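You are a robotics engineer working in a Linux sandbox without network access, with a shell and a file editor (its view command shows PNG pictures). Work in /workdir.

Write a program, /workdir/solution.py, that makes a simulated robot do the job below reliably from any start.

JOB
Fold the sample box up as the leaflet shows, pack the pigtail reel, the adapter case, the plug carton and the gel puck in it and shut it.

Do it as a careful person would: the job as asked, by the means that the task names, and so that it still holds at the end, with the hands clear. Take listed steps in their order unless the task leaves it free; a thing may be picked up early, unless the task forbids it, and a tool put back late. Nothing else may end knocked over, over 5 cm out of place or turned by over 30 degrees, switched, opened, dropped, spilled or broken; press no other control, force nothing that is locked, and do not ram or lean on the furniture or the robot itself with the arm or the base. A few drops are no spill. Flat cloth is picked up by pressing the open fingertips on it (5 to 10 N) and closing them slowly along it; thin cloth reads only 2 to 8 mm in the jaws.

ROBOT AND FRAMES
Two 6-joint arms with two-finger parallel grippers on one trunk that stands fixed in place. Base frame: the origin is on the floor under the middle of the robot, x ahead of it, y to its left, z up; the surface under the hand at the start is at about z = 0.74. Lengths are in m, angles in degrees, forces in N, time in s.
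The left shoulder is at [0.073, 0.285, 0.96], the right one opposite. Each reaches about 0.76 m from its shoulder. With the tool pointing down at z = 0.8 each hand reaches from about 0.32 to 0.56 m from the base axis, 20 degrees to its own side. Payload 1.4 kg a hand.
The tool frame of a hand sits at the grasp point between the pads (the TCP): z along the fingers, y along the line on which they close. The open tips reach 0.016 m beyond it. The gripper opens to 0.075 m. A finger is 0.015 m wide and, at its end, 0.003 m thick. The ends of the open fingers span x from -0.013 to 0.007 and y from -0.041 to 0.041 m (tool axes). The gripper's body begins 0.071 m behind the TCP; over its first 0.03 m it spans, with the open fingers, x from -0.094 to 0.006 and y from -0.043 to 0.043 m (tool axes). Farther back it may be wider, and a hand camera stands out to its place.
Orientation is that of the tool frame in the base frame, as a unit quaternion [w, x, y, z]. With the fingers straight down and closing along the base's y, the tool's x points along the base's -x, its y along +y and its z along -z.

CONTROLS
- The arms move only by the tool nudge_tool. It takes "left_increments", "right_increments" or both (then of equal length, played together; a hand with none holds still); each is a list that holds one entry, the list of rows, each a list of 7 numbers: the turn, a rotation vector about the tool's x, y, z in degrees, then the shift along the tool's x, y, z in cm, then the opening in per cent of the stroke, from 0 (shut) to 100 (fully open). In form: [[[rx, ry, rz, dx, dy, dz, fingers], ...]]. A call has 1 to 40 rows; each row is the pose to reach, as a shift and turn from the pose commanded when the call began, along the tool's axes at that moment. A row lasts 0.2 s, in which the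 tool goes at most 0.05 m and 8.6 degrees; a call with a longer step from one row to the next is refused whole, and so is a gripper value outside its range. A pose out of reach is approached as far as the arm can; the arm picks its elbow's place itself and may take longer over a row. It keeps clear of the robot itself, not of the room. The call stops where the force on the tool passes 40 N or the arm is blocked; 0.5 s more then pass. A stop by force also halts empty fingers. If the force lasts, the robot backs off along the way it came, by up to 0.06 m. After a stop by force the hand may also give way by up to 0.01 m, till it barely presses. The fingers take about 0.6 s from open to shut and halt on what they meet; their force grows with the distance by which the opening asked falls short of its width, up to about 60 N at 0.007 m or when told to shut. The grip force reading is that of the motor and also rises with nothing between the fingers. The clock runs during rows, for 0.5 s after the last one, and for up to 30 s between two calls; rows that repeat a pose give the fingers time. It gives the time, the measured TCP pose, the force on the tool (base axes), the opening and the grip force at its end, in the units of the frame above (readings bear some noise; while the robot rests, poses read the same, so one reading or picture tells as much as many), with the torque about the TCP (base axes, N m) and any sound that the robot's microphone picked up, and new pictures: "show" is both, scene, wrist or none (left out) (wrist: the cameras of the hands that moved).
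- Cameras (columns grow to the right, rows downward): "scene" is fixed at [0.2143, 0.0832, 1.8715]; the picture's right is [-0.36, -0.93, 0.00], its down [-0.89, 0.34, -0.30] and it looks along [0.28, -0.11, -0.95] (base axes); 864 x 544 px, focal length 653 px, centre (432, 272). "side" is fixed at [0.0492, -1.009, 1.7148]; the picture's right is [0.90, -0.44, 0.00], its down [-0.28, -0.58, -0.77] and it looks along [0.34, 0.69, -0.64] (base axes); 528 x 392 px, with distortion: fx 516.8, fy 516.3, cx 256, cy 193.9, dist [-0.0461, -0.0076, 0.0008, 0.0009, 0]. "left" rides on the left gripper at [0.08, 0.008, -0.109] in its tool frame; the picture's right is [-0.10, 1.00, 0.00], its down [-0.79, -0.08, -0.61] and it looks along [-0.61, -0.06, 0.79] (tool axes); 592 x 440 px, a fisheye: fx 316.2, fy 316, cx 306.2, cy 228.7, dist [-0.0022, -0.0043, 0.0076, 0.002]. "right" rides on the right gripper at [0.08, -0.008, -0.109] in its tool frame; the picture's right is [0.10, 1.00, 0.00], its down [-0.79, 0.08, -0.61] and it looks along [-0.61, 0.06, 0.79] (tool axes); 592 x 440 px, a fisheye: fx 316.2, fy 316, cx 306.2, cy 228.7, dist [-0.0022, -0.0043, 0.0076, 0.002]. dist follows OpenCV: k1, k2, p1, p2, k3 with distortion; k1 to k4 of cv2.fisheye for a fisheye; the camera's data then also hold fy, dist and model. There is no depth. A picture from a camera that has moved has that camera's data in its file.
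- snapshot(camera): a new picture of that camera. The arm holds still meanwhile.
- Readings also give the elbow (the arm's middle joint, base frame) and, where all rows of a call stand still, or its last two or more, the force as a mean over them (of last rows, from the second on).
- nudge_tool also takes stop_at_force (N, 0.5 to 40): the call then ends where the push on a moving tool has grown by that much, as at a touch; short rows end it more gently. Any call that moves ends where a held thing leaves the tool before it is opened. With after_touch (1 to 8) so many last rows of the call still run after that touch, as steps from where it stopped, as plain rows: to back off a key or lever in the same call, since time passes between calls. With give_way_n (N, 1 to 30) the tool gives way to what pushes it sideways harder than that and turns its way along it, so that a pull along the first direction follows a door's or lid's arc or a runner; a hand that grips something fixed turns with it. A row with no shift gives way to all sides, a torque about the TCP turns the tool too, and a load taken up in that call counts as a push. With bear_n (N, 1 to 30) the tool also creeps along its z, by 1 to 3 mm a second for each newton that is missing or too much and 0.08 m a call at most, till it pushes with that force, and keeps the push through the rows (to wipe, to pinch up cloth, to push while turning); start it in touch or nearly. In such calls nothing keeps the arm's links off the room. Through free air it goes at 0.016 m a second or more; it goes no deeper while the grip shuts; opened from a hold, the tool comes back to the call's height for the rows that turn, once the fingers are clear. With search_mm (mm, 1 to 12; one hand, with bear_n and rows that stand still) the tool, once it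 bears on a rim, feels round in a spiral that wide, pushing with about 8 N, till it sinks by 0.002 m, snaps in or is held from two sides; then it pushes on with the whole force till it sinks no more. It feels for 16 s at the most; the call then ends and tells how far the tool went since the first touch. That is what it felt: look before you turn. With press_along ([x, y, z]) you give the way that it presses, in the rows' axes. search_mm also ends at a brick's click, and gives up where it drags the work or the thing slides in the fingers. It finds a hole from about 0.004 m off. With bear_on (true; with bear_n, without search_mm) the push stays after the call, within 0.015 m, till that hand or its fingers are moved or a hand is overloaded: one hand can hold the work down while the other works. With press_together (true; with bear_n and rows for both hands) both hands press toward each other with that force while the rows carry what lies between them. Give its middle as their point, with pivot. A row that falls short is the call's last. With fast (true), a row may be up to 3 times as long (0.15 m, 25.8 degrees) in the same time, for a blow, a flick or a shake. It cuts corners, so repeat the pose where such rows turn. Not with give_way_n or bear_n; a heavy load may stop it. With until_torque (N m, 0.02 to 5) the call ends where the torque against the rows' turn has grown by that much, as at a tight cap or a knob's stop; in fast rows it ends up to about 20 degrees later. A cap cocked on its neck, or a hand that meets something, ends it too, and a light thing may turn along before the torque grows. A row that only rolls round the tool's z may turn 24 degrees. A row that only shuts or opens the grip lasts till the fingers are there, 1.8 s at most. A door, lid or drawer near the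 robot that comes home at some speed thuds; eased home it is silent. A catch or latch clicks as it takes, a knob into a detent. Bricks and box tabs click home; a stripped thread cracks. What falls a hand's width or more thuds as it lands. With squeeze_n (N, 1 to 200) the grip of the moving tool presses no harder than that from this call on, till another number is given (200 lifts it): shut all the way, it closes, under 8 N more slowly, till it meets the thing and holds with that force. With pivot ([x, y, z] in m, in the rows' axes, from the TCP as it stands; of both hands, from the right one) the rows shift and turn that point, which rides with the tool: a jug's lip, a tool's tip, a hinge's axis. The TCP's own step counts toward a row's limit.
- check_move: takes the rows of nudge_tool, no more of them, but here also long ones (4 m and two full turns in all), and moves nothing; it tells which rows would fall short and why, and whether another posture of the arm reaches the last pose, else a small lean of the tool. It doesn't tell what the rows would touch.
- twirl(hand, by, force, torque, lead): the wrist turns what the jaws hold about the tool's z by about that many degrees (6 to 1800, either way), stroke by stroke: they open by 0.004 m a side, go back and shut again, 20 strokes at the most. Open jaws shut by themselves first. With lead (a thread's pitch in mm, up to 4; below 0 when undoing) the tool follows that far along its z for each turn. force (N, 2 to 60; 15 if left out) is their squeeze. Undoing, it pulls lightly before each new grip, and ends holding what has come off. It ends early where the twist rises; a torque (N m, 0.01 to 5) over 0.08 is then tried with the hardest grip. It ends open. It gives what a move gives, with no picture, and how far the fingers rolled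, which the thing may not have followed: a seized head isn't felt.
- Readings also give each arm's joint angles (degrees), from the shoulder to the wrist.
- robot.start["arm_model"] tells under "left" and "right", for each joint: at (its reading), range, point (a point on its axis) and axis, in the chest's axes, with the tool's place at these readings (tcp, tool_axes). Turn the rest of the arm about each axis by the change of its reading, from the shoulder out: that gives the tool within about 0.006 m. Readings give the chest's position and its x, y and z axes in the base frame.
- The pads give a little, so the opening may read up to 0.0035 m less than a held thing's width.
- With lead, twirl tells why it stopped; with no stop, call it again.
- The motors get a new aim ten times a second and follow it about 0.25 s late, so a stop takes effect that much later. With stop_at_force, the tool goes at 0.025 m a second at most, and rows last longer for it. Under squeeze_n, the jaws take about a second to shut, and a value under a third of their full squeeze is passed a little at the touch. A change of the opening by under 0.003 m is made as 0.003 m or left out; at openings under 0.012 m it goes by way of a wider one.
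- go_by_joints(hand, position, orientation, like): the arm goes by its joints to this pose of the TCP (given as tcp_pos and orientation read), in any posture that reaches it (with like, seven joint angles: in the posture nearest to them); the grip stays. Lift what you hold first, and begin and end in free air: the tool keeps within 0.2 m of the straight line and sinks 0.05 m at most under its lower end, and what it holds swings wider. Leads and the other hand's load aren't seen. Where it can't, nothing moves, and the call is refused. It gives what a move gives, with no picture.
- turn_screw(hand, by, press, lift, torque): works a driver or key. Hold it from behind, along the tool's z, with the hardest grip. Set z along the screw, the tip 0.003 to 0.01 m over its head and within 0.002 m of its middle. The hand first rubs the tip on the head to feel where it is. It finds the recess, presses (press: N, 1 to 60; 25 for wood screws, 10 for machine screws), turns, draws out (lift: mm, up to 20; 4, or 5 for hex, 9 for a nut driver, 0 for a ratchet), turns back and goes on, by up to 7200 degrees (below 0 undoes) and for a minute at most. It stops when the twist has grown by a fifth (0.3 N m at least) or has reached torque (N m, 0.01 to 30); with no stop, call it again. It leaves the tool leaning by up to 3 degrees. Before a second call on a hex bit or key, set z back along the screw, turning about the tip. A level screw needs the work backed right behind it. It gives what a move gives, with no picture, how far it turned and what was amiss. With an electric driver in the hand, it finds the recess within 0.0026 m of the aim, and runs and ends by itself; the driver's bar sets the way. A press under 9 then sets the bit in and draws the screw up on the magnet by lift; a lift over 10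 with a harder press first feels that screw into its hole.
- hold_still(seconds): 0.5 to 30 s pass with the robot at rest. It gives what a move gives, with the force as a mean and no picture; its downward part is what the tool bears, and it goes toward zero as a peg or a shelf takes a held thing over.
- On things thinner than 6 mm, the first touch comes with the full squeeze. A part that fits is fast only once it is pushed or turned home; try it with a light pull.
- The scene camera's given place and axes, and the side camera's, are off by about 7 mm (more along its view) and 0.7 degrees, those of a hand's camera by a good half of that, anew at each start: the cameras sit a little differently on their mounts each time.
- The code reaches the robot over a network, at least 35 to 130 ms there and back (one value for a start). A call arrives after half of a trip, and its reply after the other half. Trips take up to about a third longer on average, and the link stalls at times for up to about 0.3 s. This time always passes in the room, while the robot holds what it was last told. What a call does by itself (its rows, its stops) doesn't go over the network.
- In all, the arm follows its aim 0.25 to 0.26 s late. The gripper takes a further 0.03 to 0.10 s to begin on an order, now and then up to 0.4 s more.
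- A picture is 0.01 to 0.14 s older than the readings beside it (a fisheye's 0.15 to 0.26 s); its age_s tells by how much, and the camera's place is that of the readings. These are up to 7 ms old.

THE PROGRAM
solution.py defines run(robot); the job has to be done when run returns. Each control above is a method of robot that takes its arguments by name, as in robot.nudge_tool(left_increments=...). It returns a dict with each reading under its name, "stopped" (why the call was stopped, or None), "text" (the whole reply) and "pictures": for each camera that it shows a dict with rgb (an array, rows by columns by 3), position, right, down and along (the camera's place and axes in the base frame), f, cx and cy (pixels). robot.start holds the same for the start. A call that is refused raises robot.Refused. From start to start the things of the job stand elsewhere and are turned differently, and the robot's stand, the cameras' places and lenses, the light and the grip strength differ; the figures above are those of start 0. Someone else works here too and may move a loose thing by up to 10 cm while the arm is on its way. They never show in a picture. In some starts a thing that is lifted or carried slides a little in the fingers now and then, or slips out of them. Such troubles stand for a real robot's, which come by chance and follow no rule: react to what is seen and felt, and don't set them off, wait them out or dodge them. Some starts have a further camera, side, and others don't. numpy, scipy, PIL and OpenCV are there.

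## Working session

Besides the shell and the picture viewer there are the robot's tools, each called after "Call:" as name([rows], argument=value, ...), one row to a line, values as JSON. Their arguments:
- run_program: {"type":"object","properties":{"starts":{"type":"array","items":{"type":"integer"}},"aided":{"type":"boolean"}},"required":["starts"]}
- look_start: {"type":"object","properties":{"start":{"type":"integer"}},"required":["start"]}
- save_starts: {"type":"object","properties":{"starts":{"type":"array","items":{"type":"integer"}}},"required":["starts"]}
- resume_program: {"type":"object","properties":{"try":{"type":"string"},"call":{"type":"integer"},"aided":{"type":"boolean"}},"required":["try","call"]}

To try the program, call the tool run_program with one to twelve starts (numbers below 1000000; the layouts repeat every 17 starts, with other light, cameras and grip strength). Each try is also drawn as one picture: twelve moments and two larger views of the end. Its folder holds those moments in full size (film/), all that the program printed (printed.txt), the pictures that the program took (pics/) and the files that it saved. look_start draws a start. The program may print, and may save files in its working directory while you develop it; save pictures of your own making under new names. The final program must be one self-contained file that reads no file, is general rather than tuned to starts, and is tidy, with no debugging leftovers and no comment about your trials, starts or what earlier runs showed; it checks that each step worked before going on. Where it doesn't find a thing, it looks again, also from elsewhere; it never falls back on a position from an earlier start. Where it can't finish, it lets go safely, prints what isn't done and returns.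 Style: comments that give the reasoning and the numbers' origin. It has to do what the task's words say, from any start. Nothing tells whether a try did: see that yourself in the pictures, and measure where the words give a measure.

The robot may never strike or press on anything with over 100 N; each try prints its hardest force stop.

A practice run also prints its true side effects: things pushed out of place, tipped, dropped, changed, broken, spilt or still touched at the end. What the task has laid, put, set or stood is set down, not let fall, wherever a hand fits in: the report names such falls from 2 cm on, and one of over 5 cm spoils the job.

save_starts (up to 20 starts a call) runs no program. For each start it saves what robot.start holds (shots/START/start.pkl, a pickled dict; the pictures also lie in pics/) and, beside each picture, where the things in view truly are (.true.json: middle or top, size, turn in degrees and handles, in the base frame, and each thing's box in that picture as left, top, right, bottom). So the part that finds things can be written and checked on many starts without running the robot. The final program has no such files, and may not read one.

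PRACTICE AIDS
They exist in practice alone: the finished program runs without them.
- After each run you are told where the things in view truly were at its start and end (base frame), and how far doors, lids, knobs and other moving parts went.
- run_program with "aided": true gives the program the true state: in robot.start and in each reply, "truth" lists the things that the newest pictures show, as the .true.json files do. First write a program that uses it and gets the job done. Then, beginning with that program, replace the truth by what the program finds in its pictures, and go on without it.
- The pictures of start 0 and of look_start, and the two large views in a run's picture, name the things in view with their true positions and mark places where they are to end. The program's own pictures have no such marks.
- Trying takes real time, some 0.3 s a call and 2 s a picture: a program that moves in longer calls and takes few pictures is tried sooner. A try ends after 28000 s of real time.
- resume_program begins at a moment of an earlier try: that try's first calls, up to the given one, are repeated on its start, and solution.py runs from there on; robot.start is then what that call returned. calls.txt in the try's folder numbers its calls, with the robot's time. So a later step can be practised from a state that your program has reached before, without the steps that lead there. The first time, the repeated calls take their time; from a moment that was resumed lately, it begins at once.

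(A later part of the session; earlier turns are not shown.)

```bash
cd /workdir; cat src/f_main.py src/d_items.py
```

```text
# ---------------------------------------------------------------- the job

def clear_table(rig):
    pics = survey(rig, known=False)
    mat = find_mat(pics, [rig.estimate.camera(pic) for pic in pics])
    spot(rig, rig.items)
    for _ in range(12):
        in_the_way = [item for item in rig.items if not is_aside(item)]
        if not in_the_way:
            break
        try:
            set_aside(rig, max(in_the_way, key=lambda item: abs(item.pose[1, 3])), mat)
        except Trouble as trouble:
            print(f"While clearing the table: {trouble}.")
            let_go(rig)
            spot(rig, rig.items)
    else:
        raise Trouble("the items can't be moved out of the way")


def lay_out(rig):
    pic = survey(rig)[0]
    rig.stand = KDTree(find_stand(pic, rig.estimate.camera(pic)))
    goal = rig.lid_away = max((between(*LID_AWAY, t) for t in np.linspace(0, 1, 6)), key=lambda B: stand_gap(rig, [B]))
    until(rig, "laying the blank straight", lambda: slide_blank(rig, goal), lambda: is_at(rig, goal), tries=10)


def sides_up(rig):
    for hand in ("right", "left"):
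        side, ear = ("side", SIDE_OF[hand]), ("ear", SIDE_OF[hand], 1)
        until(rig, "folding a side up", lambda: fold_side(rig, hand), lambda: rig.angle(side) > 60,
              each(side, 0, 100), each(ear, 0, 60))


def ears_in(rig):
    for hand in HANDS:
        ears = [("ear", SIDE_OF[hand], end) for end in (-1, 1)]
        until(rig, "folding the ears in", lambda: fold_ears(rig, hand), lambda: min(map(rig.angle, ears)) > 70,
              each(("side", SIDE_OF[hand]), 60, 105), *[each(ear, -40, 110) for ear in ears])


def front_up(rig):
    until(rig, "folding the front wall up", lambda: raise_front(rig), lambda: rig.angle("front") > 38,
          each("front", 0, 80))


def front_curled(rig):
    bent = [{"front": front, "top": top} for front in range(15, 71, 5) for top in range(0, 81, 10)]
    until(rig, "creasing the front wall's top", lambda: curl_front(rig),
          lambda: rig.angle("top") + rig.angle("inner") > 35, bent)


def front_rolled(rig):
    """The two creases at the wall's top lie so close together that only their sum shows from afar."""
    summed = [{"front": front, "top": min(bend, 55), "inner": max(0, bend - 55)}
              for front in range(12, 91, 6) for bend in range(10, 181, 15)]
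    shared = [{"top": top, "inner": inner} for top in range(10, 71, 10) for inner in range(0, 91, 10)]
    for _ in range(4):
        front_curled(rig)
        try:
            roll_front(rig)
            survey(rig)
            return
        except Trouble as trouble:
            print(f"While rolling the front wall over: {trouble}.")
            let_go(rig)
            survey(rig, summed, shared)
    raise Trouble("rolling the front wall over hasn't worked")


# The lid's crease may have yielded along with the back wall's.
BACK_AND_LID = [{"back": back, "lid": lid} for back in range(0, 46, 5) for lid in (0, 10, 20, 30)]


def back_up(rig):
    until(rig, "folding the back wall up", lambda: raise_back(rig), lambda: rig.angle("back") > 22, BACK_AND_LID)


def edges_in(rig):
    until(rig, "folding the wings and the flap in", lambda: fold_lid_edges(rig),
          lambda: wing_done(rig, -1) and wing_done(rig, 1) and flap_done(rig),
          BACK_AND_LID, each(("wing", -1), 0, 110), each(("wing", 1), 0, 110), each("flap", 0, 80))


def pack_items(rig):
    for _ in range(16):
        loose = [item for item in rig.items if item.packed is None]
        try:
            if loose:
                place_box(rig, PACKING)
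                pack(rig, loose[0])
            elif all_packed(rig):
                return
        except Trouble as trouble:
            print(f"While packing: {trouble}.")
            let_go(rig)
            survey(rig)
            spot(rig, loose)
            for item in loose:
                judge(rig, item)
                if item.lifted:  # it has slipped, and is to be set down properly even if it fell into the box
                    item.packed, item.lifted = None, False
    raise Trouble("packing hasn't worked")


def lid_shut(rig):
    ajar = [{"back": back, "lid": lid, "flap": 60} for back in range(30, 91, 10) for lid in range(0, 81, 10)]
    tucked = [{"back": 86, "lid": lid, "flap": 88} for lid in range(82, 95, 2)]
    until(rig, "shutting the lid", lambda: shut_lid(rig), lambda: rise(rig) < 5, ajar + tucked, tries=6)


STEPS = (("the table cleared", clear_table), ("the blank laid out", lay_out), ("the sides up", sides_up),
         ("the ears in", ears_in), ("the front wall up", front_up), ("its top creased", front_curled),
         ("the front wall rolled over", front_rolled), ("the back wall up", back_up),
         ("the wings and the flap in", edges_in), ("the items packed", pack_items), ("the lid shut", lid_shut))


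def run(robot):
    rig = Rig(robot)
    for k, (_, step) in enumerate(STEPS):
        try:
            step(rig)
        except Trouble as trouble:
            let_go(rig)
            stand_back(rig)
            print(f"Giving up: {trouble}. Not done: {', '.join(name for name, _ in STEPS[k:])}.")
            return
    print("The box is folded, packed and shut.")


# ---------------------------------------------------------------- the four items

GENTLE = 8  # N: holds these light things and doesn't dent the carton
STACKED = TABLE + CARD + 0.02  # the level of an item that has slipped and fallen on a packed one
# Two rows in the box, with room for the fingers round each item and for the lid's wings and flap at the walls.
PLACES = {"adapter case": (-0.036, -0.026), "pigtail reel": (0.042, -0.025),
          "plug carton": (0.032, 0.034), "gel puck": (-0.042, 0.032)}


def own_hand(item):
    return "left" if item.pose[1, 3] > 0 else "right"


def spot(rig, items):
    """Looks for the items in one view after another, until all are found."""
    for item in items:
        item.pose = None
    for pic in views(rig):
        for item in items:
            if item.pose is None:
                item.pose = find_item(pic, rig.estimate.camera(pic), item)
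        if all(item.pose is not None for item in items):
            return
    raise Trouble(" and ".join(f"the {item.name}" for item in items if item.pose is None) + " can't be found")


def obstacles(rig, but):
    """Points on the box and on the other items."""
    others = [apply(item.pose, item.corners) for item in rig.items if item is not but and item.pose is not None]
    return np.concatenate([rig.estimate.rim(), *others])


def room(points, place):
    return np.linalg.norm(points[:, :2] - place[:2], axis=1).min()


def plan_grasp(rig, hand, item, goal):
    """A grip across the item's width, in its own frame, that suits both where it lies and goal(grip)."""
    def grip(option):
        yaw, lean, tilt = option
        R = turn(yaw * UP) @ turn(lean * Y) @ turn(tilt * X)
        return tool(-R[:, 2], R[:, 0], (0.005 + 0.006 * sin(abs(lean)) + item.width / 2 * sin(abs(tilt))) * UP)

    def cost(option):
        clear = min(room(others, apply(item.pose @ grip(option), finger(s, opening(item)))) for s in (-1, 1))
        return abs(option[1]) / 6 + abs(option[2]) + max(0, 0.025 - clear) * 1000

    def poses(option):
        G = grip(option)
        return [shift(height * UP) @ T for T in (item.pose @ G, goal(G) @ G) for height in (0, 0.055)]

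    others = obstacles(rig, item)
    others = others[(others[:, 2] > TABLE + 0.008) | (others[:, 2] == others[:, 2].max())]
    yaws, tilts = (range(0, 360, 30), [0]) if item.round else ((0, 180), (0, -5, 5, -10, 10))
    return grip(easiest(hand, [(y, a, t) for y in yaws for a in range(-48, 49, 6) for t in tilts], poses, cost))


def opening(item):
    return min(STROKE, item.width + 0.026)


def check_hold(rig, hand, item):
    """The pads give, so the jaws read up to 3.5 mm less than the width."""
    if not -0.006 < rig.arms[hand].gap_read - item.width < 0.004:
        raise Trouble(f"the {item.name} isn't in the jaws")


def hover(rig, hand, item, goal):
    """Brings the open hand over the item as its camera now sees it; gives the grip in the item's frame."""
    arm, G = rig.arms[hand], plan_grasp(rig, hand, item, goal)
    travel(rig, hand, shift(0.045 * UP) @ item.pose @ G, opening(item))
    for _ in range(5):
        pic = rig.picture(hand)
        T = find_item(pic, rig.estimate.camera(pic), item)
        if T is None and item.pose[2, 3] == STACKED:
            break  # its outline doesn't show against the one beneath, so the view from above has to do
        if T is None:
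            raise Trouble(f"the {item.name} is no longer where it was")
        yaw = yaw_of(item.pose) + (0 if item.round else wrap(yaw_of(T) - yaw_of(item.pose), 180))
        before, item.pose = item.pose, pose(turn(yaw * UP), T[:3, 3])
        if np.linalg.norm(before[:3, 3] - T[:3, 3]) > 0.03 or abs(yaw - yaw_of(before)) > 15:
            rig.note(f"{item.name} has moved", hand)
            G = plan_grasp(rig, hand, item, goal)
            travel(rig, hand, shift(0.045 * UP) @ item.pose @ G)
            continue
        above = shift(0.03 * UP) @ item.pose @ G
        if np.linalg.norm(apply(above, TIP) - apply(arm.pose(), TIP)) < 0.003:
            break
        arm.trim()
        rig.go(hand, Leg(above))
    return G


def pick(rig, hand, item, goal):
    G = hover(rig, hand, item, goal)
    rig.go(hand, Leg(item.pose @ G, step=0.008), Leg(item.pose @ G, 0, wait=7), squeeze_n=GENTLE)
    check_hold(rig, hand, item)
    item.lifted = True
    return G


def carry(rig, hand, item, G, goal):
    """Takes the held item to a point over goal and gives its height there.

    It goes as low as the things on the way allow, round the raised lid rather than over it. The item
    and the flared fingers fit into a cone of 45 degrees with a flat end of 0.07 m radius."""
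    def place(t, bow):
        R = (tool_at(hand, (1 - t) * first + t * last) @ inv(G))[:3, :3]
        foot = (1 - t) * (start @ inv(G))[:3, 3] + t * goal[:3, 3] - bow * sin(180 * t) * X
        beyond = np.maximum(0, np.linalg.norm(tops[:, :2] - foot[:2], axis=1) - 0.07)
        return pose(R, [*foot[:2], max(TABLE + 0.016, np.max(tops[:, 2] + 0.014 - beyond))])

    def merit(way):
        """Of ways that are as high, the first and straightest one wins."""
        return min(6, round(ease(hand, [P @ G for P in way]))) - round(100 * max(P[2, 3] for P in way))

    start, tops = rig.arms[hand].aimed_pose(), obstacles(rig, item)
    first, last = joints(hand, start)[0], joints(hand, shift(0.03 * UP) @ goal @ G)[0]
    way = max(([place(t, bow) for t in np.linspace(0, 1, 21)] for bow in (0, 0.04, 0.08, 0.12)), key=merit)
    rig.go(hand, Leg(way[0] @ G, step=0.008), *[Leg(P @ G) for P in way[1:]])
    check_hold(rig, hand, item)
    return way[-1][2, 3] - goal[2, 3]


def set_down(rig, hand, item, G, goal):
    T = goal @ G
    rig.go(hand, Leg(shift(0.008 * UP) @ T, step=0.012), Leg(T, push=-2 * UP, step=0.005, wait=1))
    check_hold(rig, hand, item)
    rig.go(hand, Leg(T, item.width + 0.01, wait=3), Leg(shift(0.06 * UP) @ T, step=0.012), sliding=True)
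    item.pose, item.lifted = goal, False
    rig.note(f"{item.name} put down", hand)


def is_aside(item):
    """Beyond the blank's sweep, and where a hand reaches straight down."""
    x, y = item.pose[:2, 3]
    return abs(y) > 0.39 and 0.28 < x < 0.52


def set_aside(rig, item, mat):
    """Moves an item out of the way of the folding, to a place well on the mat that its hand reaches with ease."""
    hand, others = own_hand(item), obstacles(rig, item)

    def badness(place):
        lack = max(0, 0.065 - room(others, place), 0.06 - cv2.pointPolygonTest(mat, tuple(place), True))
        return 20 * lack + abs(place[0] - 0.36) + 2 * abs(abs(place[1]) - 0.43)

    places = [np.array([x, y * SIDE[hand]]) for x in np.arange(0.3, 0.51, 0.01) for y in np.arange(0.4, 0.481, 0.01)]
    place = min(places, key=badness)

    def goal(G):
        """The item turned so that the hand's camera comes to face the robot."""
        return on_table(*place, 180 - yaw_of(G))

    G = pick(rig, hand, item, goal)
    carry(rig, hand, item, G, goal(G))
    set_down(rig, hand, item, G, goal(G))


def overlap(rig, item, P, scale=1.0):
    """The area (mm2) that the item, at P in the box, shares with the packed ones, all grown by a scale."""
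    def footprint(thing, P):
        return cv2.convexHull(np.float32(1000 * apply(P, thing.corners * scale)[:, :2]))

    return sum(cv2.intersectConvexConvex(footprint(item, P), footprint(other, other.packed))[0]
               for other in rig.items if other is not item and other.packed is not None)


def judge(rig, item):
    """Counts an item as packed if it lies on no other one, and clear of where the wings and the flap come down."""
    P, item.packed = inv(rig.estimate.box()) @ item.pose, None
    x, y, _ = apply(P, item.corners).T
    if overlap(rig, item, P) > 150:
        item.pose[2, 3] = STACKED
    elif abs(x).max() < 0.083 and y.min() > -0.064 and y.max() < 0.076:
        item.packed = P


def free_place(rig, item):
    """The item's own place in the box, or a mirror image of it where something else has come to lie there."""
    x, y = PLACES[item.name]
    places = [shift([a * x, b * y, CARD]) for a, b in ((1, 1), (-1, 1), (1, -1), (-1, -1))]
    return min(places, key=lambda P: overlap(rig, item, P, 1.15))


def pack(rig, item):
    hand, place = own_hand(item), free_place(rig, item)
    park(rig, OTHER[hand])

    def in_place(G):
        """Of the turns that look alike, the one that leaves the hand's camera most towards its shoulder."""
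        P = rig.estimate.box() @ place
        turns = [pose(turn(yaw * UP)) for yaw in range(0, 360, 30 if item.round else 180)]
        return place @ max(turns, key=lambda R: (P @ R @ G)[:3, 0] @ (shoulder(hand) - P[:3, 3]))

    G = pick(rig, hand, item, lambda G: rig.estimate.box() @ in_place(G))
    P, origin = in_place(G), item.pose
    height = carry(rig, hand, item, G, rig.estimate.box() @ P)
    try:
        home_in(rig, hand, lambda: shift(height * UP) @ rig.estimate.box() @ P @ G, 0.003)
    except Trouble:
        # The box isn't where it was, so the item goes back to where it came from, well above wherever the box is.
        check_hold(rig, hand, item)
        travel(rig, hand, shift(0.03 * UP) @ origin @ G)
        set_down(rig, hand, item, G, origin)
        raise
    set_down(rig, hand, item, G, rig.estimate.box() @ P)
    item.packed = P


def all_packed(rig):
    """Judges the items that the pictures show, the last packed first, since that one would lie on top.

    A fit from afar may be wrong, so where it raises a doubt, a hand takes a close look."""
    pics = survey(rig)
    for item in reversed(rig.items):
        found = (find_item(pic, rig.estimate.camera(pic), item) for pic in pics)
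        T = next((T for T in found if T is not None), None)
        if T is not None:
            item.pose = T
            judge(rig, item)
        rig.note(f"{item.name} seen {T is not None} packed {item.packed is not None}", item=item)
        if item.packed is None:
            hand = own_hand(item)
            hover(rig, hand, item, lambda G: item.pose)
            judge(rig, item)
            rig.note(f"{item.name} from close by packed {item.packed is not None}", item=item)
            park(rig, hand)
    return all(item.packed is not None for item in rig.items)
```

```bash
cd /workdir; cat src/a_geom.py src/c_robot.py
```

```text
"""Folds the sample box as its leaflet shows, packs the four items into it and shuts it.

The items are first set aside to make room. Each crease is then bent well past its place, since the card springs
back, and the box is turned on the mat in between so that the wrists can follow. A Kalman filter fits the
outline of a jointed model of the box to every picture; it thereby also learns by how much the soft arms and
the cameras stand off their readings. Each step ends with a look from a distance, and is repeated if need be.
"""
import copy
import re
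from collections import namedtuple
from contextlib import suppress

import cv2
import numpy as np
from scipy.spatial import KDTree
from scipy.spatial.transform import Rotation

# ---------------------------------------------------------------- geometry
# Lengths are in m, angles in degrees, poses are 4 x 4 matrices.

TABLE = 0.74
HANDS = ("left", "right")
OTHER = {"left": "right", "right": "left"}
SIDE = {"left": 1, "right": -1}  # the sign of y at that hand's shoulder
X, Y, UP = np.eye(3)
ZERO = np.zeros(3)


def sin(a):
    return np.sin(np.radians(a))


def cos(a):
    return np.cos(np.radians(a))


def unit(v):
    return np.asarray(v, float) / np.linalg.norm(v)


def wrap(a, period=360):
    return (a + period / 2) % period - period / 2


def turn(vector):
    """Rotation matrix of a rotation vector."""
    return cv2.Rodrigues(np.radians(np.asarray(vector, float)))[0]


def turn_of(R):
    return np.degrees(Rotation.from_matrix(R[:3, :3]).as_rotvec())


def pose(R=np.eye(3), p=ZERO):
    T = np.eye(4)
    T[:3, :3], T[:3, 3] = R, p
    return T


def shift(p):
    return pose(p=p)


def inv(T):
    return pose(T[:3, :3].T, -T[:3, :3].T @ T[:3, 3])


def apply(T, points):
    return np.asarray(points) @ T[:3, :3].T + T[:3, 3]


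def about(point, vector):
    """The motion that turns by a rotation vector about a point."""
    R = turn(vector)
    return pose(R, point - R @ point)


def on_table(x, y, yaw):
    return pose(turn(yaw * UP), [x, y, TABLE])


def yaw_of(T):
    return np.degrees(np.arctan2(T[1, 0], T[0, 0]))


def between(A, B, t):
    return pose(A[:3, :3] @ turn(t * turn_of(inv(A) @ B)), (1 - t) * A[:3, 3] + t * B[:3, 3])


# ---------------------------------------------------------------- the arms
# Link lengths and joint ranges are those of robot.start["arm_model"], in closed form.

LOW = np.array([-148, -88, 2, -88, 2, -118.0])
HIGH = np.array([173, 118, 175, 88, 178, 118.0])
UPPER, FORE, KINK, NECK = 0.264, 0.2523, 13.76, 0.074
WRIST = np.array([-0.044, 0, -0.1664])  # where the last two axes meet, in the tool frame
TIP = np.array([0.001, 0, 0.016])  # the middle of the fingers' ends
STROKE = 0.075


def shoulder(hand):
    return np.array([0.06, 0.3 * SIDE[hand], 0.96])


def links(hand, q):
    """Shoulder, elbow, forearm's end, wrist, the axes of the neck between them, tool pose."""
    s = -SIDE[hand]
    A = turn(s * q[0] * UP)
    S = shoulder(hand) + 0.02 * A[:, 0]
    E = S + UPPER * A @ turn(q[1] * Y)[:, 2]
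    F = E + FORE * A @ turn((q[1] + q[2] - KINK) * Y)[:, 2]
    N = A @ turn((q[1] + q[2] + q[3]) * Y)
    W = F + NECK * N[:, 2]
    R = N @ turn(s * (q[4] - 90) * X) @ turn(s * q[5] * UP)
    return S, E, F, W, N, pose(R, W - R @ WRIST)


def tool_at(hand, q):
    return links(hand, q)[-1]


def joints(hand, T):
    """Joint angles for a tool pose, and how far the tightest is from its limit (< 0: out of reach)."""
    s = -SIDE[hand]
    W = apply(T, WRIST) - shoulder(hand)
    az = np.arctan2(W[1], W[0])
    M = turn(-np.degrees(az) * UP) @ T[:3, :3]
    pitch = np.arctan2(M[0, 2], M[2, 2]) % (2 * np.pi)
    r = np.hypot(W[0], W[1]) - 0.02 - NECK * np.sin(pitch)
    z = W[2] - NECK * np.cos(pitch)
    d = np.hypot(r, z)
    bend = np.arccos(np.clip((d * d - UPPER**2 - FORE**2) / (2 * UPPER * FORE), -1, 1))
    q2 = np.arctan2(r, z) - np.arctan2(FORE * np.sin(bend), UPPER + FORE * np.cos(bend))
    q3 = bend + np.radians(KINK)
    q5 = np.pi / 2 + s * np.arcsin(np.clip(-M[1, 2], -1, 1))
    q = np.degrees([s * az, q2, q3, pitch - q2 - q3, q5, s * np.arctan2(M[1, 0], M[1, 1])])
    return q, min((q - LOW).min(), (HIGH - q).min(), (UPPER + FORE - d) * 1000)


def torques(hand, q, point, push):
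    """Joint torques that make a point of the tool push with this force and torque (six numbers)."""
    s = -SIDE[hand]
    S, E, F, W, N, T = links(hand, q)
    axes = np.array([s * UP, N[:, 1], N[:, 1], N[:, 1], s * N[:, 0], s * T[:3, 2]])
    return np.cross(axes, apply(T, point) - [shoulder(hand), S, E, F, W, W]) @ push[:3] + axes @ push[3:]


def finger(side, gap):
    """The end of one finger's pad, in the tool frame."""
    return TIP + side * gap / 2 * Y


def tool(z, camera, place, point=TIP):
    """The tool pose with the fingers along z, the camera towards `camera` and `point` at `place`."""
    z = unit(z)
    x = unit(camera - z * (z @ camera))
    R = np.c_[x, np.cross(z, x), z]
    return pose(R, place - R @ point)


# ---------------------------------------------------------------- moving the soft arms

class Trouble(Exception):
    """A step has not worked."""


# A leg of a move: where the tool is truly to go, the jaws' gap, the force that the point `at` is to
# push with there, the length of a row, the number of rows to stay on for, and the torque to turn with.
Leg = namedtuple("Leg", "pose gap push step wait at twist", defaults=(None, ZERO, 0.02, 0, TIP, ZERO))

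STIFFNESS = np.array([80, 80, 80, 10, 10, 10.0])  # N m per radian, from how far the joints yield to a push
LAG = np.array([[-0.35, -1.35, -1.0, -0.9, -0.8, -0.6], [0.35, 1.0, 0.7, 0.8, 0.6, 0.6]])  # by friction, each way
SLACK = 0.125  # an arm 0.15 m from its command counts as blocked


def read_pose(reply, hand):
    return pose(Rotation.from_quat(np.roll(reply[hand + "_orientation"], -1)).as_matrix(), reply[hand + "_tcp_pos"])


def steps_between(A, B, length, degrees):
    D = inv(A) @ B
    return int(np.ceil(max(np.linalg.norm(D[:3, 3]) / length, np.linalg.norm(turn_of(D)) / degrees, 1e-3)))


class Arm:
    """Turns true poses and forces into rows that allow for the joints' offsets, friction and give."""

    def __init__(self, hand, start, estimate):
        self.hand, self.estimate = hand, estimate
        self.command = self.reading = read_pose(start, hand)
        self.gap = self.gap_read = start[hand + "_finger_gap"]
        self.push, self.lead, self.lag, self.adrift = np.zeros(6), np.zeros(6), LAG, False
        self.aim = self.read_joints()
        pic = start["pictures"][hand]
        self.given_mount = inv(self.reading) @ camera_pose(pic)
        self.mount = fit_mount(pic, self.given_mount, self.gap)

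    def read_joints(self):
        return joints(self.hand, self.reading)[0]

    def true_joints(self):
        return self.read_joints() + self.estimate.offsets(self.hand)

    def pose(self):
        return tool_at(self.hand, self.true_joints())

    def aimed_pose(self):
        return tool_at(self.hand, self.aim + self.estimate.offsets(self.hand))

    def trim(self):
        """At rest in free air: learns from its miss how far each joint trails its command that way."""
        miss = self.aim - self.read_joints()
        self.lag = np.clip(self.lag + 0.7 * miss * (self.lead == self.lag), LAG - 0.8, LAG + 0.8)
        self.aim, self.lead = self.read_joints(), self.lead + miss

    def row(self, q, gap, push, at):
        """The pose to command so that the joints truly come to q."""
        before, self.aim = self.aim, q - self.estimate.offsets(self.hand)
        self.lead = np.clip(self.lead + 8 * (self.aim - before), *self.lag)
        give, plain = np.degrees(torques(self.hand, q, at, push) / STIFFNESS), tool_at(self.hand, self.aim)
        for share in np.arange(1, 0, -0.05):
            T = tool_at(self.hand, np.clip(self.aim + self.lead + share * give, LOW + 2, HIGH - 2))
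            if np.linalg.norm(T[:3, 3] - plain[:3, 3]) < SLACK:
                break
        self.gap, self.push = self.gap if gap is None else gap, push
        return T, self.gap

    def rows(self, legs):
        """Straight lines to legs that name a pose; a sweep of the joints to those that name six angles."""
        rows = []
        for leg in legs:
            q0, A, push = self.aim + self.estimate.offsets(self.hand), self.aimed_pose(), self.push
            more = np.r_[leg.push, leg.twist] - push
            if leg.pose.ndim == 1:
                n = max(steps_between(A, tool_at(self.hand, leg.pose), leg.step, 7), int(abs(leg.pose - q0).max() / 7))
                path = [q0 + (leg.pose - q0) * (i + 1) / n for i in range(n)]
            else:
                n = max(steps_between(A, leg.pose, leg.step, 6), int(np.linalg.norm(more) / 4))
                path, margins = zip(*(joints(self.hand, between(A, leg.pose, (i + 1) / n)) for i in range(n)))
                if min(margins) < -4:
                    raise Trouble(f"a pose is out of the {self.hand} hand's reach")
            rows += [self.row(q, leg.gap, push + more * (i + 1) / n, leg.at) for i, q in enumerate(path)]
            rows += rows[-1:] * leg.wait
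        return rows

    def increments(self, rows):
        """Rows as nudge_tool takes them, from the pose now commanded."""
        steps = [(inv(self.command) @ T, min(100, 100 * gap / STROKE)) for T, gap in rows]
        return [[np.r_[turn_of(D), 100 * D[:3, 3], opening].tolist() for D, opening in steps]]


def split(start, rows):
    """Cuts rows that are longer than nudge_tool allows."""
    result = []
    for T, gap in rows:
        parts = steps_between(start, T, 0.049, 8.5)
        result += [(between(start, T, (j + 1) / parts), gap) for j in range(parts)]
        start = T
    return result


class Rig:
    """The robot with what is known of it and of the box."""

    def __init__(self, robot):
        self.robot, self.estimate = robot, Estimate()
        self.arms = {hand: Arm(hand, robot.start, self.estimate) for hand in HANDS}
        self.reply, self.items, self.rests, self.clicks = robot.start, make_items(), {}, 0
        self.stand = self.lid_away = None

    def call(self, control, **arguments):
        try:
            reply = getattr(self.robot, control)(**arguments)
        except self.robot.Refused as refusal:
            raise Trouble(refusal) from refusal
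        if "time" in reply:
            self.reply = reply
            self.clicks += sum(line.count("click") for line in reply["text"].splitlines() if line.startswith("heard"))
            for hand, arm in self.arms.items():
                before = arm.read_joints()
                arm.reading, arm.gap_read = read_pose(reply, hand), reply[hand + "_finger_gap"]
                travel = np.linalg.norm(arm.read_joints() - before)
                if travel > 0.3:
                    self.estimate.arm_moved(hand, travel)
        return reply

    def has_let_up(self, hand):
        """An overload between two calls acts as a stop of which no reply tells, except that a hard push is gone."""
        return -self.arms[hand].push[2] > 8 and np.linalg.norm(self.reply[hand + "_contact_force"]) < 4

    def move(self, legs, sliding=False, **options):
        """Plays each hand's legs together; raises Trouble where the robot stops them.

        The robot also stops where card slides out from between the fingers; with `sliding` the move
        then goes on. A stop takes the push off both hands, so the other one is told its pose again."""
        try:
            rows = {hand: self.arms[hand].rows(legs[hand]) for hand in legs}
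            while any(rows.values()):
                rows = {hand: split(self.arms[hand].command, rows[hand]) for hand in rows}
                count = max(map(len, rows.values()))
                rows = {hand: rest + rest[-1:] * (count - len(rest)) for hand, rest in rows.items()}
                arguments = {hand + "_increments": self.arms[hand].increments(rows[hand][:40]) for hand in rows}
                reply, done = self.call("nudge_tool", show="none", **arguments, **options), 40
                for hand in rows:
                    self.arms[hand].command = rows[hand][:40][-1][0]
                    self.arms[hand].adrift |= "out of reach" in reply["text"]
                if reply["stopped"]:
                    for hand, arm in self.arms.items():
                        rows.setdefault(hand, [(arm.command, arm.gap)] * count)
                        arm.command = arm.reading
                    if not (sliding and "left the tool" in reply["stopped"]):
                        raise Trouble(reply["stopped"])
                    done = min(done, count - 1, *map(int, re.findall(r"row (\d+)", reply["stopped"])))
                elif any(self.has_let_up(hand) for hand in HANDS if hand not in rows):
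                    for arm in self.arms.values():
                        arm.command, arm.adrift = arm.reading, True
                    raise Trouble("the hand that held the box down has let up")
                if max(map(float, re.findall(r"short by ([\d.]+) m", reply["text"])), default=0) > 0.008:
                    raise Trouble("an arm fell short of its pose")
                rows = {hand: rest[done:] for hand, rest in rows.items()}
        except Trouble:
            for arm in self.arms.values():
                arm.aim, arm.push, arm.lead = arm.read_joints(), np.zeros(6), np.zeros(6)
            raise

    def anchor(self, hand):
        """Rows count from the last command, which isn't known after one that fell short; this sets it anew."""
        arm = self.arms[hand]
        T = tool_at(hand, arm.aim + arm.lead)
        self.note(f"!! anchor {np.round(arm.aim - arm.read_joints(), 1)}")
        self.call("go_by_joints", hand=hand, position=T[:3, 3].tolist(),
                  orientation=np.roll(Rotation.from_matrix(T[:3, :3]).as_quat(), 1).tolist())
        arm.command, arm.adrift = T, False

    def go(self, hand, *legs, **options):
        self.move({hand: legs}, **options)

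    def picture(self, camera, settle=True):
        """A fisheye's picture is up to 0.26 s old, so the arm first comes to rest."""
        if settle and camera in HANDS:
            self.call("hold_still", seconds=0.5)
        pic = dict(self.call("snapshot", camera=camera)["pictures"][camera])
        if camera in HANDS:
            arm = self.arms[camera]
            pic.update(hand=camera, mount=arm.mount, joints=joints(camera, camera_pose(pic) @ inv(arm.given_mount))[0])
        return pic

    def look(self, camera, *doubts):
        """Brings the estimate up to date. Each doubt lists options for creases that may not be as expected."""
        pic = self.picture(camera)
        for options in doubts:
            self.estimate.reconsider([pic], options)
        self.estimate.update(pic)
        return pic

    def angle(self, crease):
        return self.estimate.angles()[crease]

    def place_of(self, panel="base", angles=()):
        """The motion that takes a panel from the flat blank to the table, with these creases changed."""
        return self.estimate.box() @ frames({**self.estimate.angles(), **dict(angles)})[panel]


# Corners of the gripper's body, of its wider rail, of the wrist and of the camera.
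HULL = np.array([(x, s * y, z) for s in (-1, 1) for x, y, z in (
    (-0.094, 0.043, -0.071), (0.006, 0.043, -0.071), (-0.094, 0.055, -0.1), (0.006, 0.055, -0.1),
    (-0.085, 0.04, -0.2), (0.0, 0.04, -0.2), (0.1, 0.02, -0.1))])


def ease(hand, poses):
    """The least room along these poses, in degrees to a joint's limit or in mm round the hand's body.

    Besides the table there are the robot's own beam and trunk, with the margin that check_move keeps round them."""
    def room(T):
        x, y, z = apply(T, HULL).T
        gaps = z - TABLE - 0.006, np.maximum(x - 0.175, z - 0.885), np.maximum(x - 0.03, abs(y) - 0.13)
        return min(joints(hand, T)[1] - 2, 1000 * np.min(gaps))

    return min(map(room, poses))


def easiest(hand, options, poses_of, cost=lambda option: 0):
    """The option whose poses leave 12 degrees of room, or come nearest to that, at the least cost."""
    best = max(reversed(options), key=lambda option: min(12, ease(hand, poses_of(option))) - cost(option))
    if ease(hand, poses_of(best)) < 0:
        raise Trouble(f"the {hand} hand can't reach")
    return best


def headroom(rig):
    """The height over the table at which the fingertips clear the box."""
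    return max(0.09, rig.estimate.rim()[:, 2].max() - TABLE + 0.04)


def travel(rig, hand, T, gap=None):
    """Goes up, sweeps across by the joints and comes down to T."""
    def raised(T):
        """High up, the arm reaches only with the fingers pitched outward."""
        tip = apply(T, TIP)
        lift, across = shift(max(0, TABLE + headroom(rig) - tip[2]) * UP), unit(np.cross(tip - shoulder(hand), UP))
        options = [lift @ about(tip, pitch * across) @ T for pitch in (0, 6, -6, 12, -12, 18, 24, 30, 36)]
        return max(options, key=lambda option: min(joints(hand, option)[1], joints(hand, T)[1], 6))

    up = Leg(raised(rig.arms[hand].aimed_pose()), step=0.035)
    rig.go(hand, up, Leg(joints(hand, raised(T))[0], gap, step=0.04), Leg(T, step=0.025))


def park(rig, hand):
    """Beside the work and out of the scene camera's way, with the hand's own camera turned a little towards it."""
    arm, R = rig.arms[hand], turn(-18 * SIDE[hand] * UP)
    T = tool(R @ [0.26, 0, -1], -R[:, 0], [0.33, 0.34 * SIDE[hand], TABLE + 0.17])
    if steps_between(arm.aimed_pose(), T, 0.02, 6) > 1:
        travel(rig, hand, T, STROKE)
    if arm.adrift or abs(arm.aim - arm.read_joints())[:3].max() > 1.6:
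        rig.anchor(hand)


def home_in(rig, hand, target, within=0.002):
    """Looks and corrects in free air until the fingertips stand at target(), which follows the estimate.

    Friction leaves a free hand up to 0.011 m off its aim; one that is much farther off mustn't be driven on.
    Creases that are 10 degrees off put an edge 0.009 m off; beyond that the box must have been moved."""
    arm = rig.arms[hand]
    for _ in range(3):
        if not rig.estimate.explains(rig.look(hand), 0.009):
            raise Trouble("the box isn't as it was last seen")
        if np.linalg.norm(apply(arm.pose(), TIP) - apply(arm.aimed_pose(), TIP)) > 0.02:
            raise Trouble(f"the {hand} hand has met something on its way")
        if np.linalg.norm(apply(arm.pose(), TIP) - apply(target(), TIP)) < within:
            return
        arm.trim()
        rig.go(hand, Leg(target()))


def let_go(rig, hands=HANDS):
    """Takes the push off the hands, opens them a little and backs each out along its fingers."""
    hands = [hand for hand in hands if rig.arms[hand].pose()[2, 3] < TABLE + headroom(rig) + 0.02]
    for hand in hands:
        arm = rig.arms[hand]
        with suppress(Trouble):
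            rig.go(hand, Leg(arm.pose()), Leg(arm.pose(), max(0.03, arm.gap_read + 0.008), wait=2), sliding=True)
    for hand in hands:
        for _ in range(3):
            with suppress(Trouble):
                rig.go(hand, Leg(rig.arms[hand].aimed_pose() @ shift(-0.02 * UP), step=0.01), sliding=True)


def stand_back(rig):
    """Parks the hands; one that the other was in the way of gets a second turn."""
    for hand in 2 * HANDS:
        with suppress(Trouble):
            park(rig, hand)


def views(rig):
    """Pictures from above and from the parked hands, then from each hand at other places, as long as wanted."""
    stand_back(rig)
    for camera in ("scene", *HANDS):
        yield rig.picture(camera)
    for x, y in ((0.3, 0.42), (0.46, 0.42), (0.44, 0.14), (0.3, 0.12)):
        for hand in HANDS:
            place = np.array([x, y * SIDE[hand], TABLE + 0.2])
            outward = unit((place - shoulder(hand)) * [1, 1, 0])
            with suppress(Trouble):
                travel(rig, hand, tool(0.5 * outward - UP, -outward, place))
                pic = rig.picture(hand)
                park(rig, hand)
                yield pic


def survey(rig, *doubts, known=True):
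    """Stands back and finds the box and the creases in doubt afresh; gives the three pictures.

    Where that doesn't explain the picture from above, the box is sought anywhere and every crease is doubted."""
    def refind(pic):
        T = find_box(pic, estimate.camera(pic), estimate.angles(), estimate.box() if known else None)
        if T is not None:
            estimate.put_box(T, 8, 3)
        return T is not None

    stand_back(rig)
    estimate, pics = rig.estimate, [rig.picture(camera, settle=camera == "left") for camera in ("scene", *HANDS)]
    for attempt in range(4):
        if not (refind(pics[0]) or any(map(refind, views(rig)))):
            raise Trouble("the box can't be found")
        # The creases are judged from a closer fit, made on a copy so that no picture counts twice.
        closer = copy.deepcopy(estimate)
        closer.update(pics[0])
        for options in doubts:
            closer.reconsider(pics, options)
            for crease in options[0]:
                estimate.expect(crease, closer.angles()[crease], 4)
        if closer.explains(pics[0]):
            break
        if attempt == 1:
            known, doubts = False, (*doubts, *[each(crease, 0, 100) for crease in Estimate.CREASE])
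    else:
        raise Trouble("the box doesn't look as it should")
    for pic in pics:
        estimate.update(pic)
    rig.note("survey", pics=pics)
    return pics


def each(crease, low, high):
    return [{crease: angle} for angle in range(low, high + 1, 5)]


def until(rig, what, step, done, *doubts, tries=4):
    """Does a step and looks at the outcome, again and again until it is done."""
    for _ in range(tries):
        if done():
            return
        try:
            step()
        except Trouble as trouble:
            print(f"While {what}: {trouble}.")
            let_go(rig)
        survey(rig, *doubts)
    if not done():
        raise Trouble(f"{what} hasn't worked")
```

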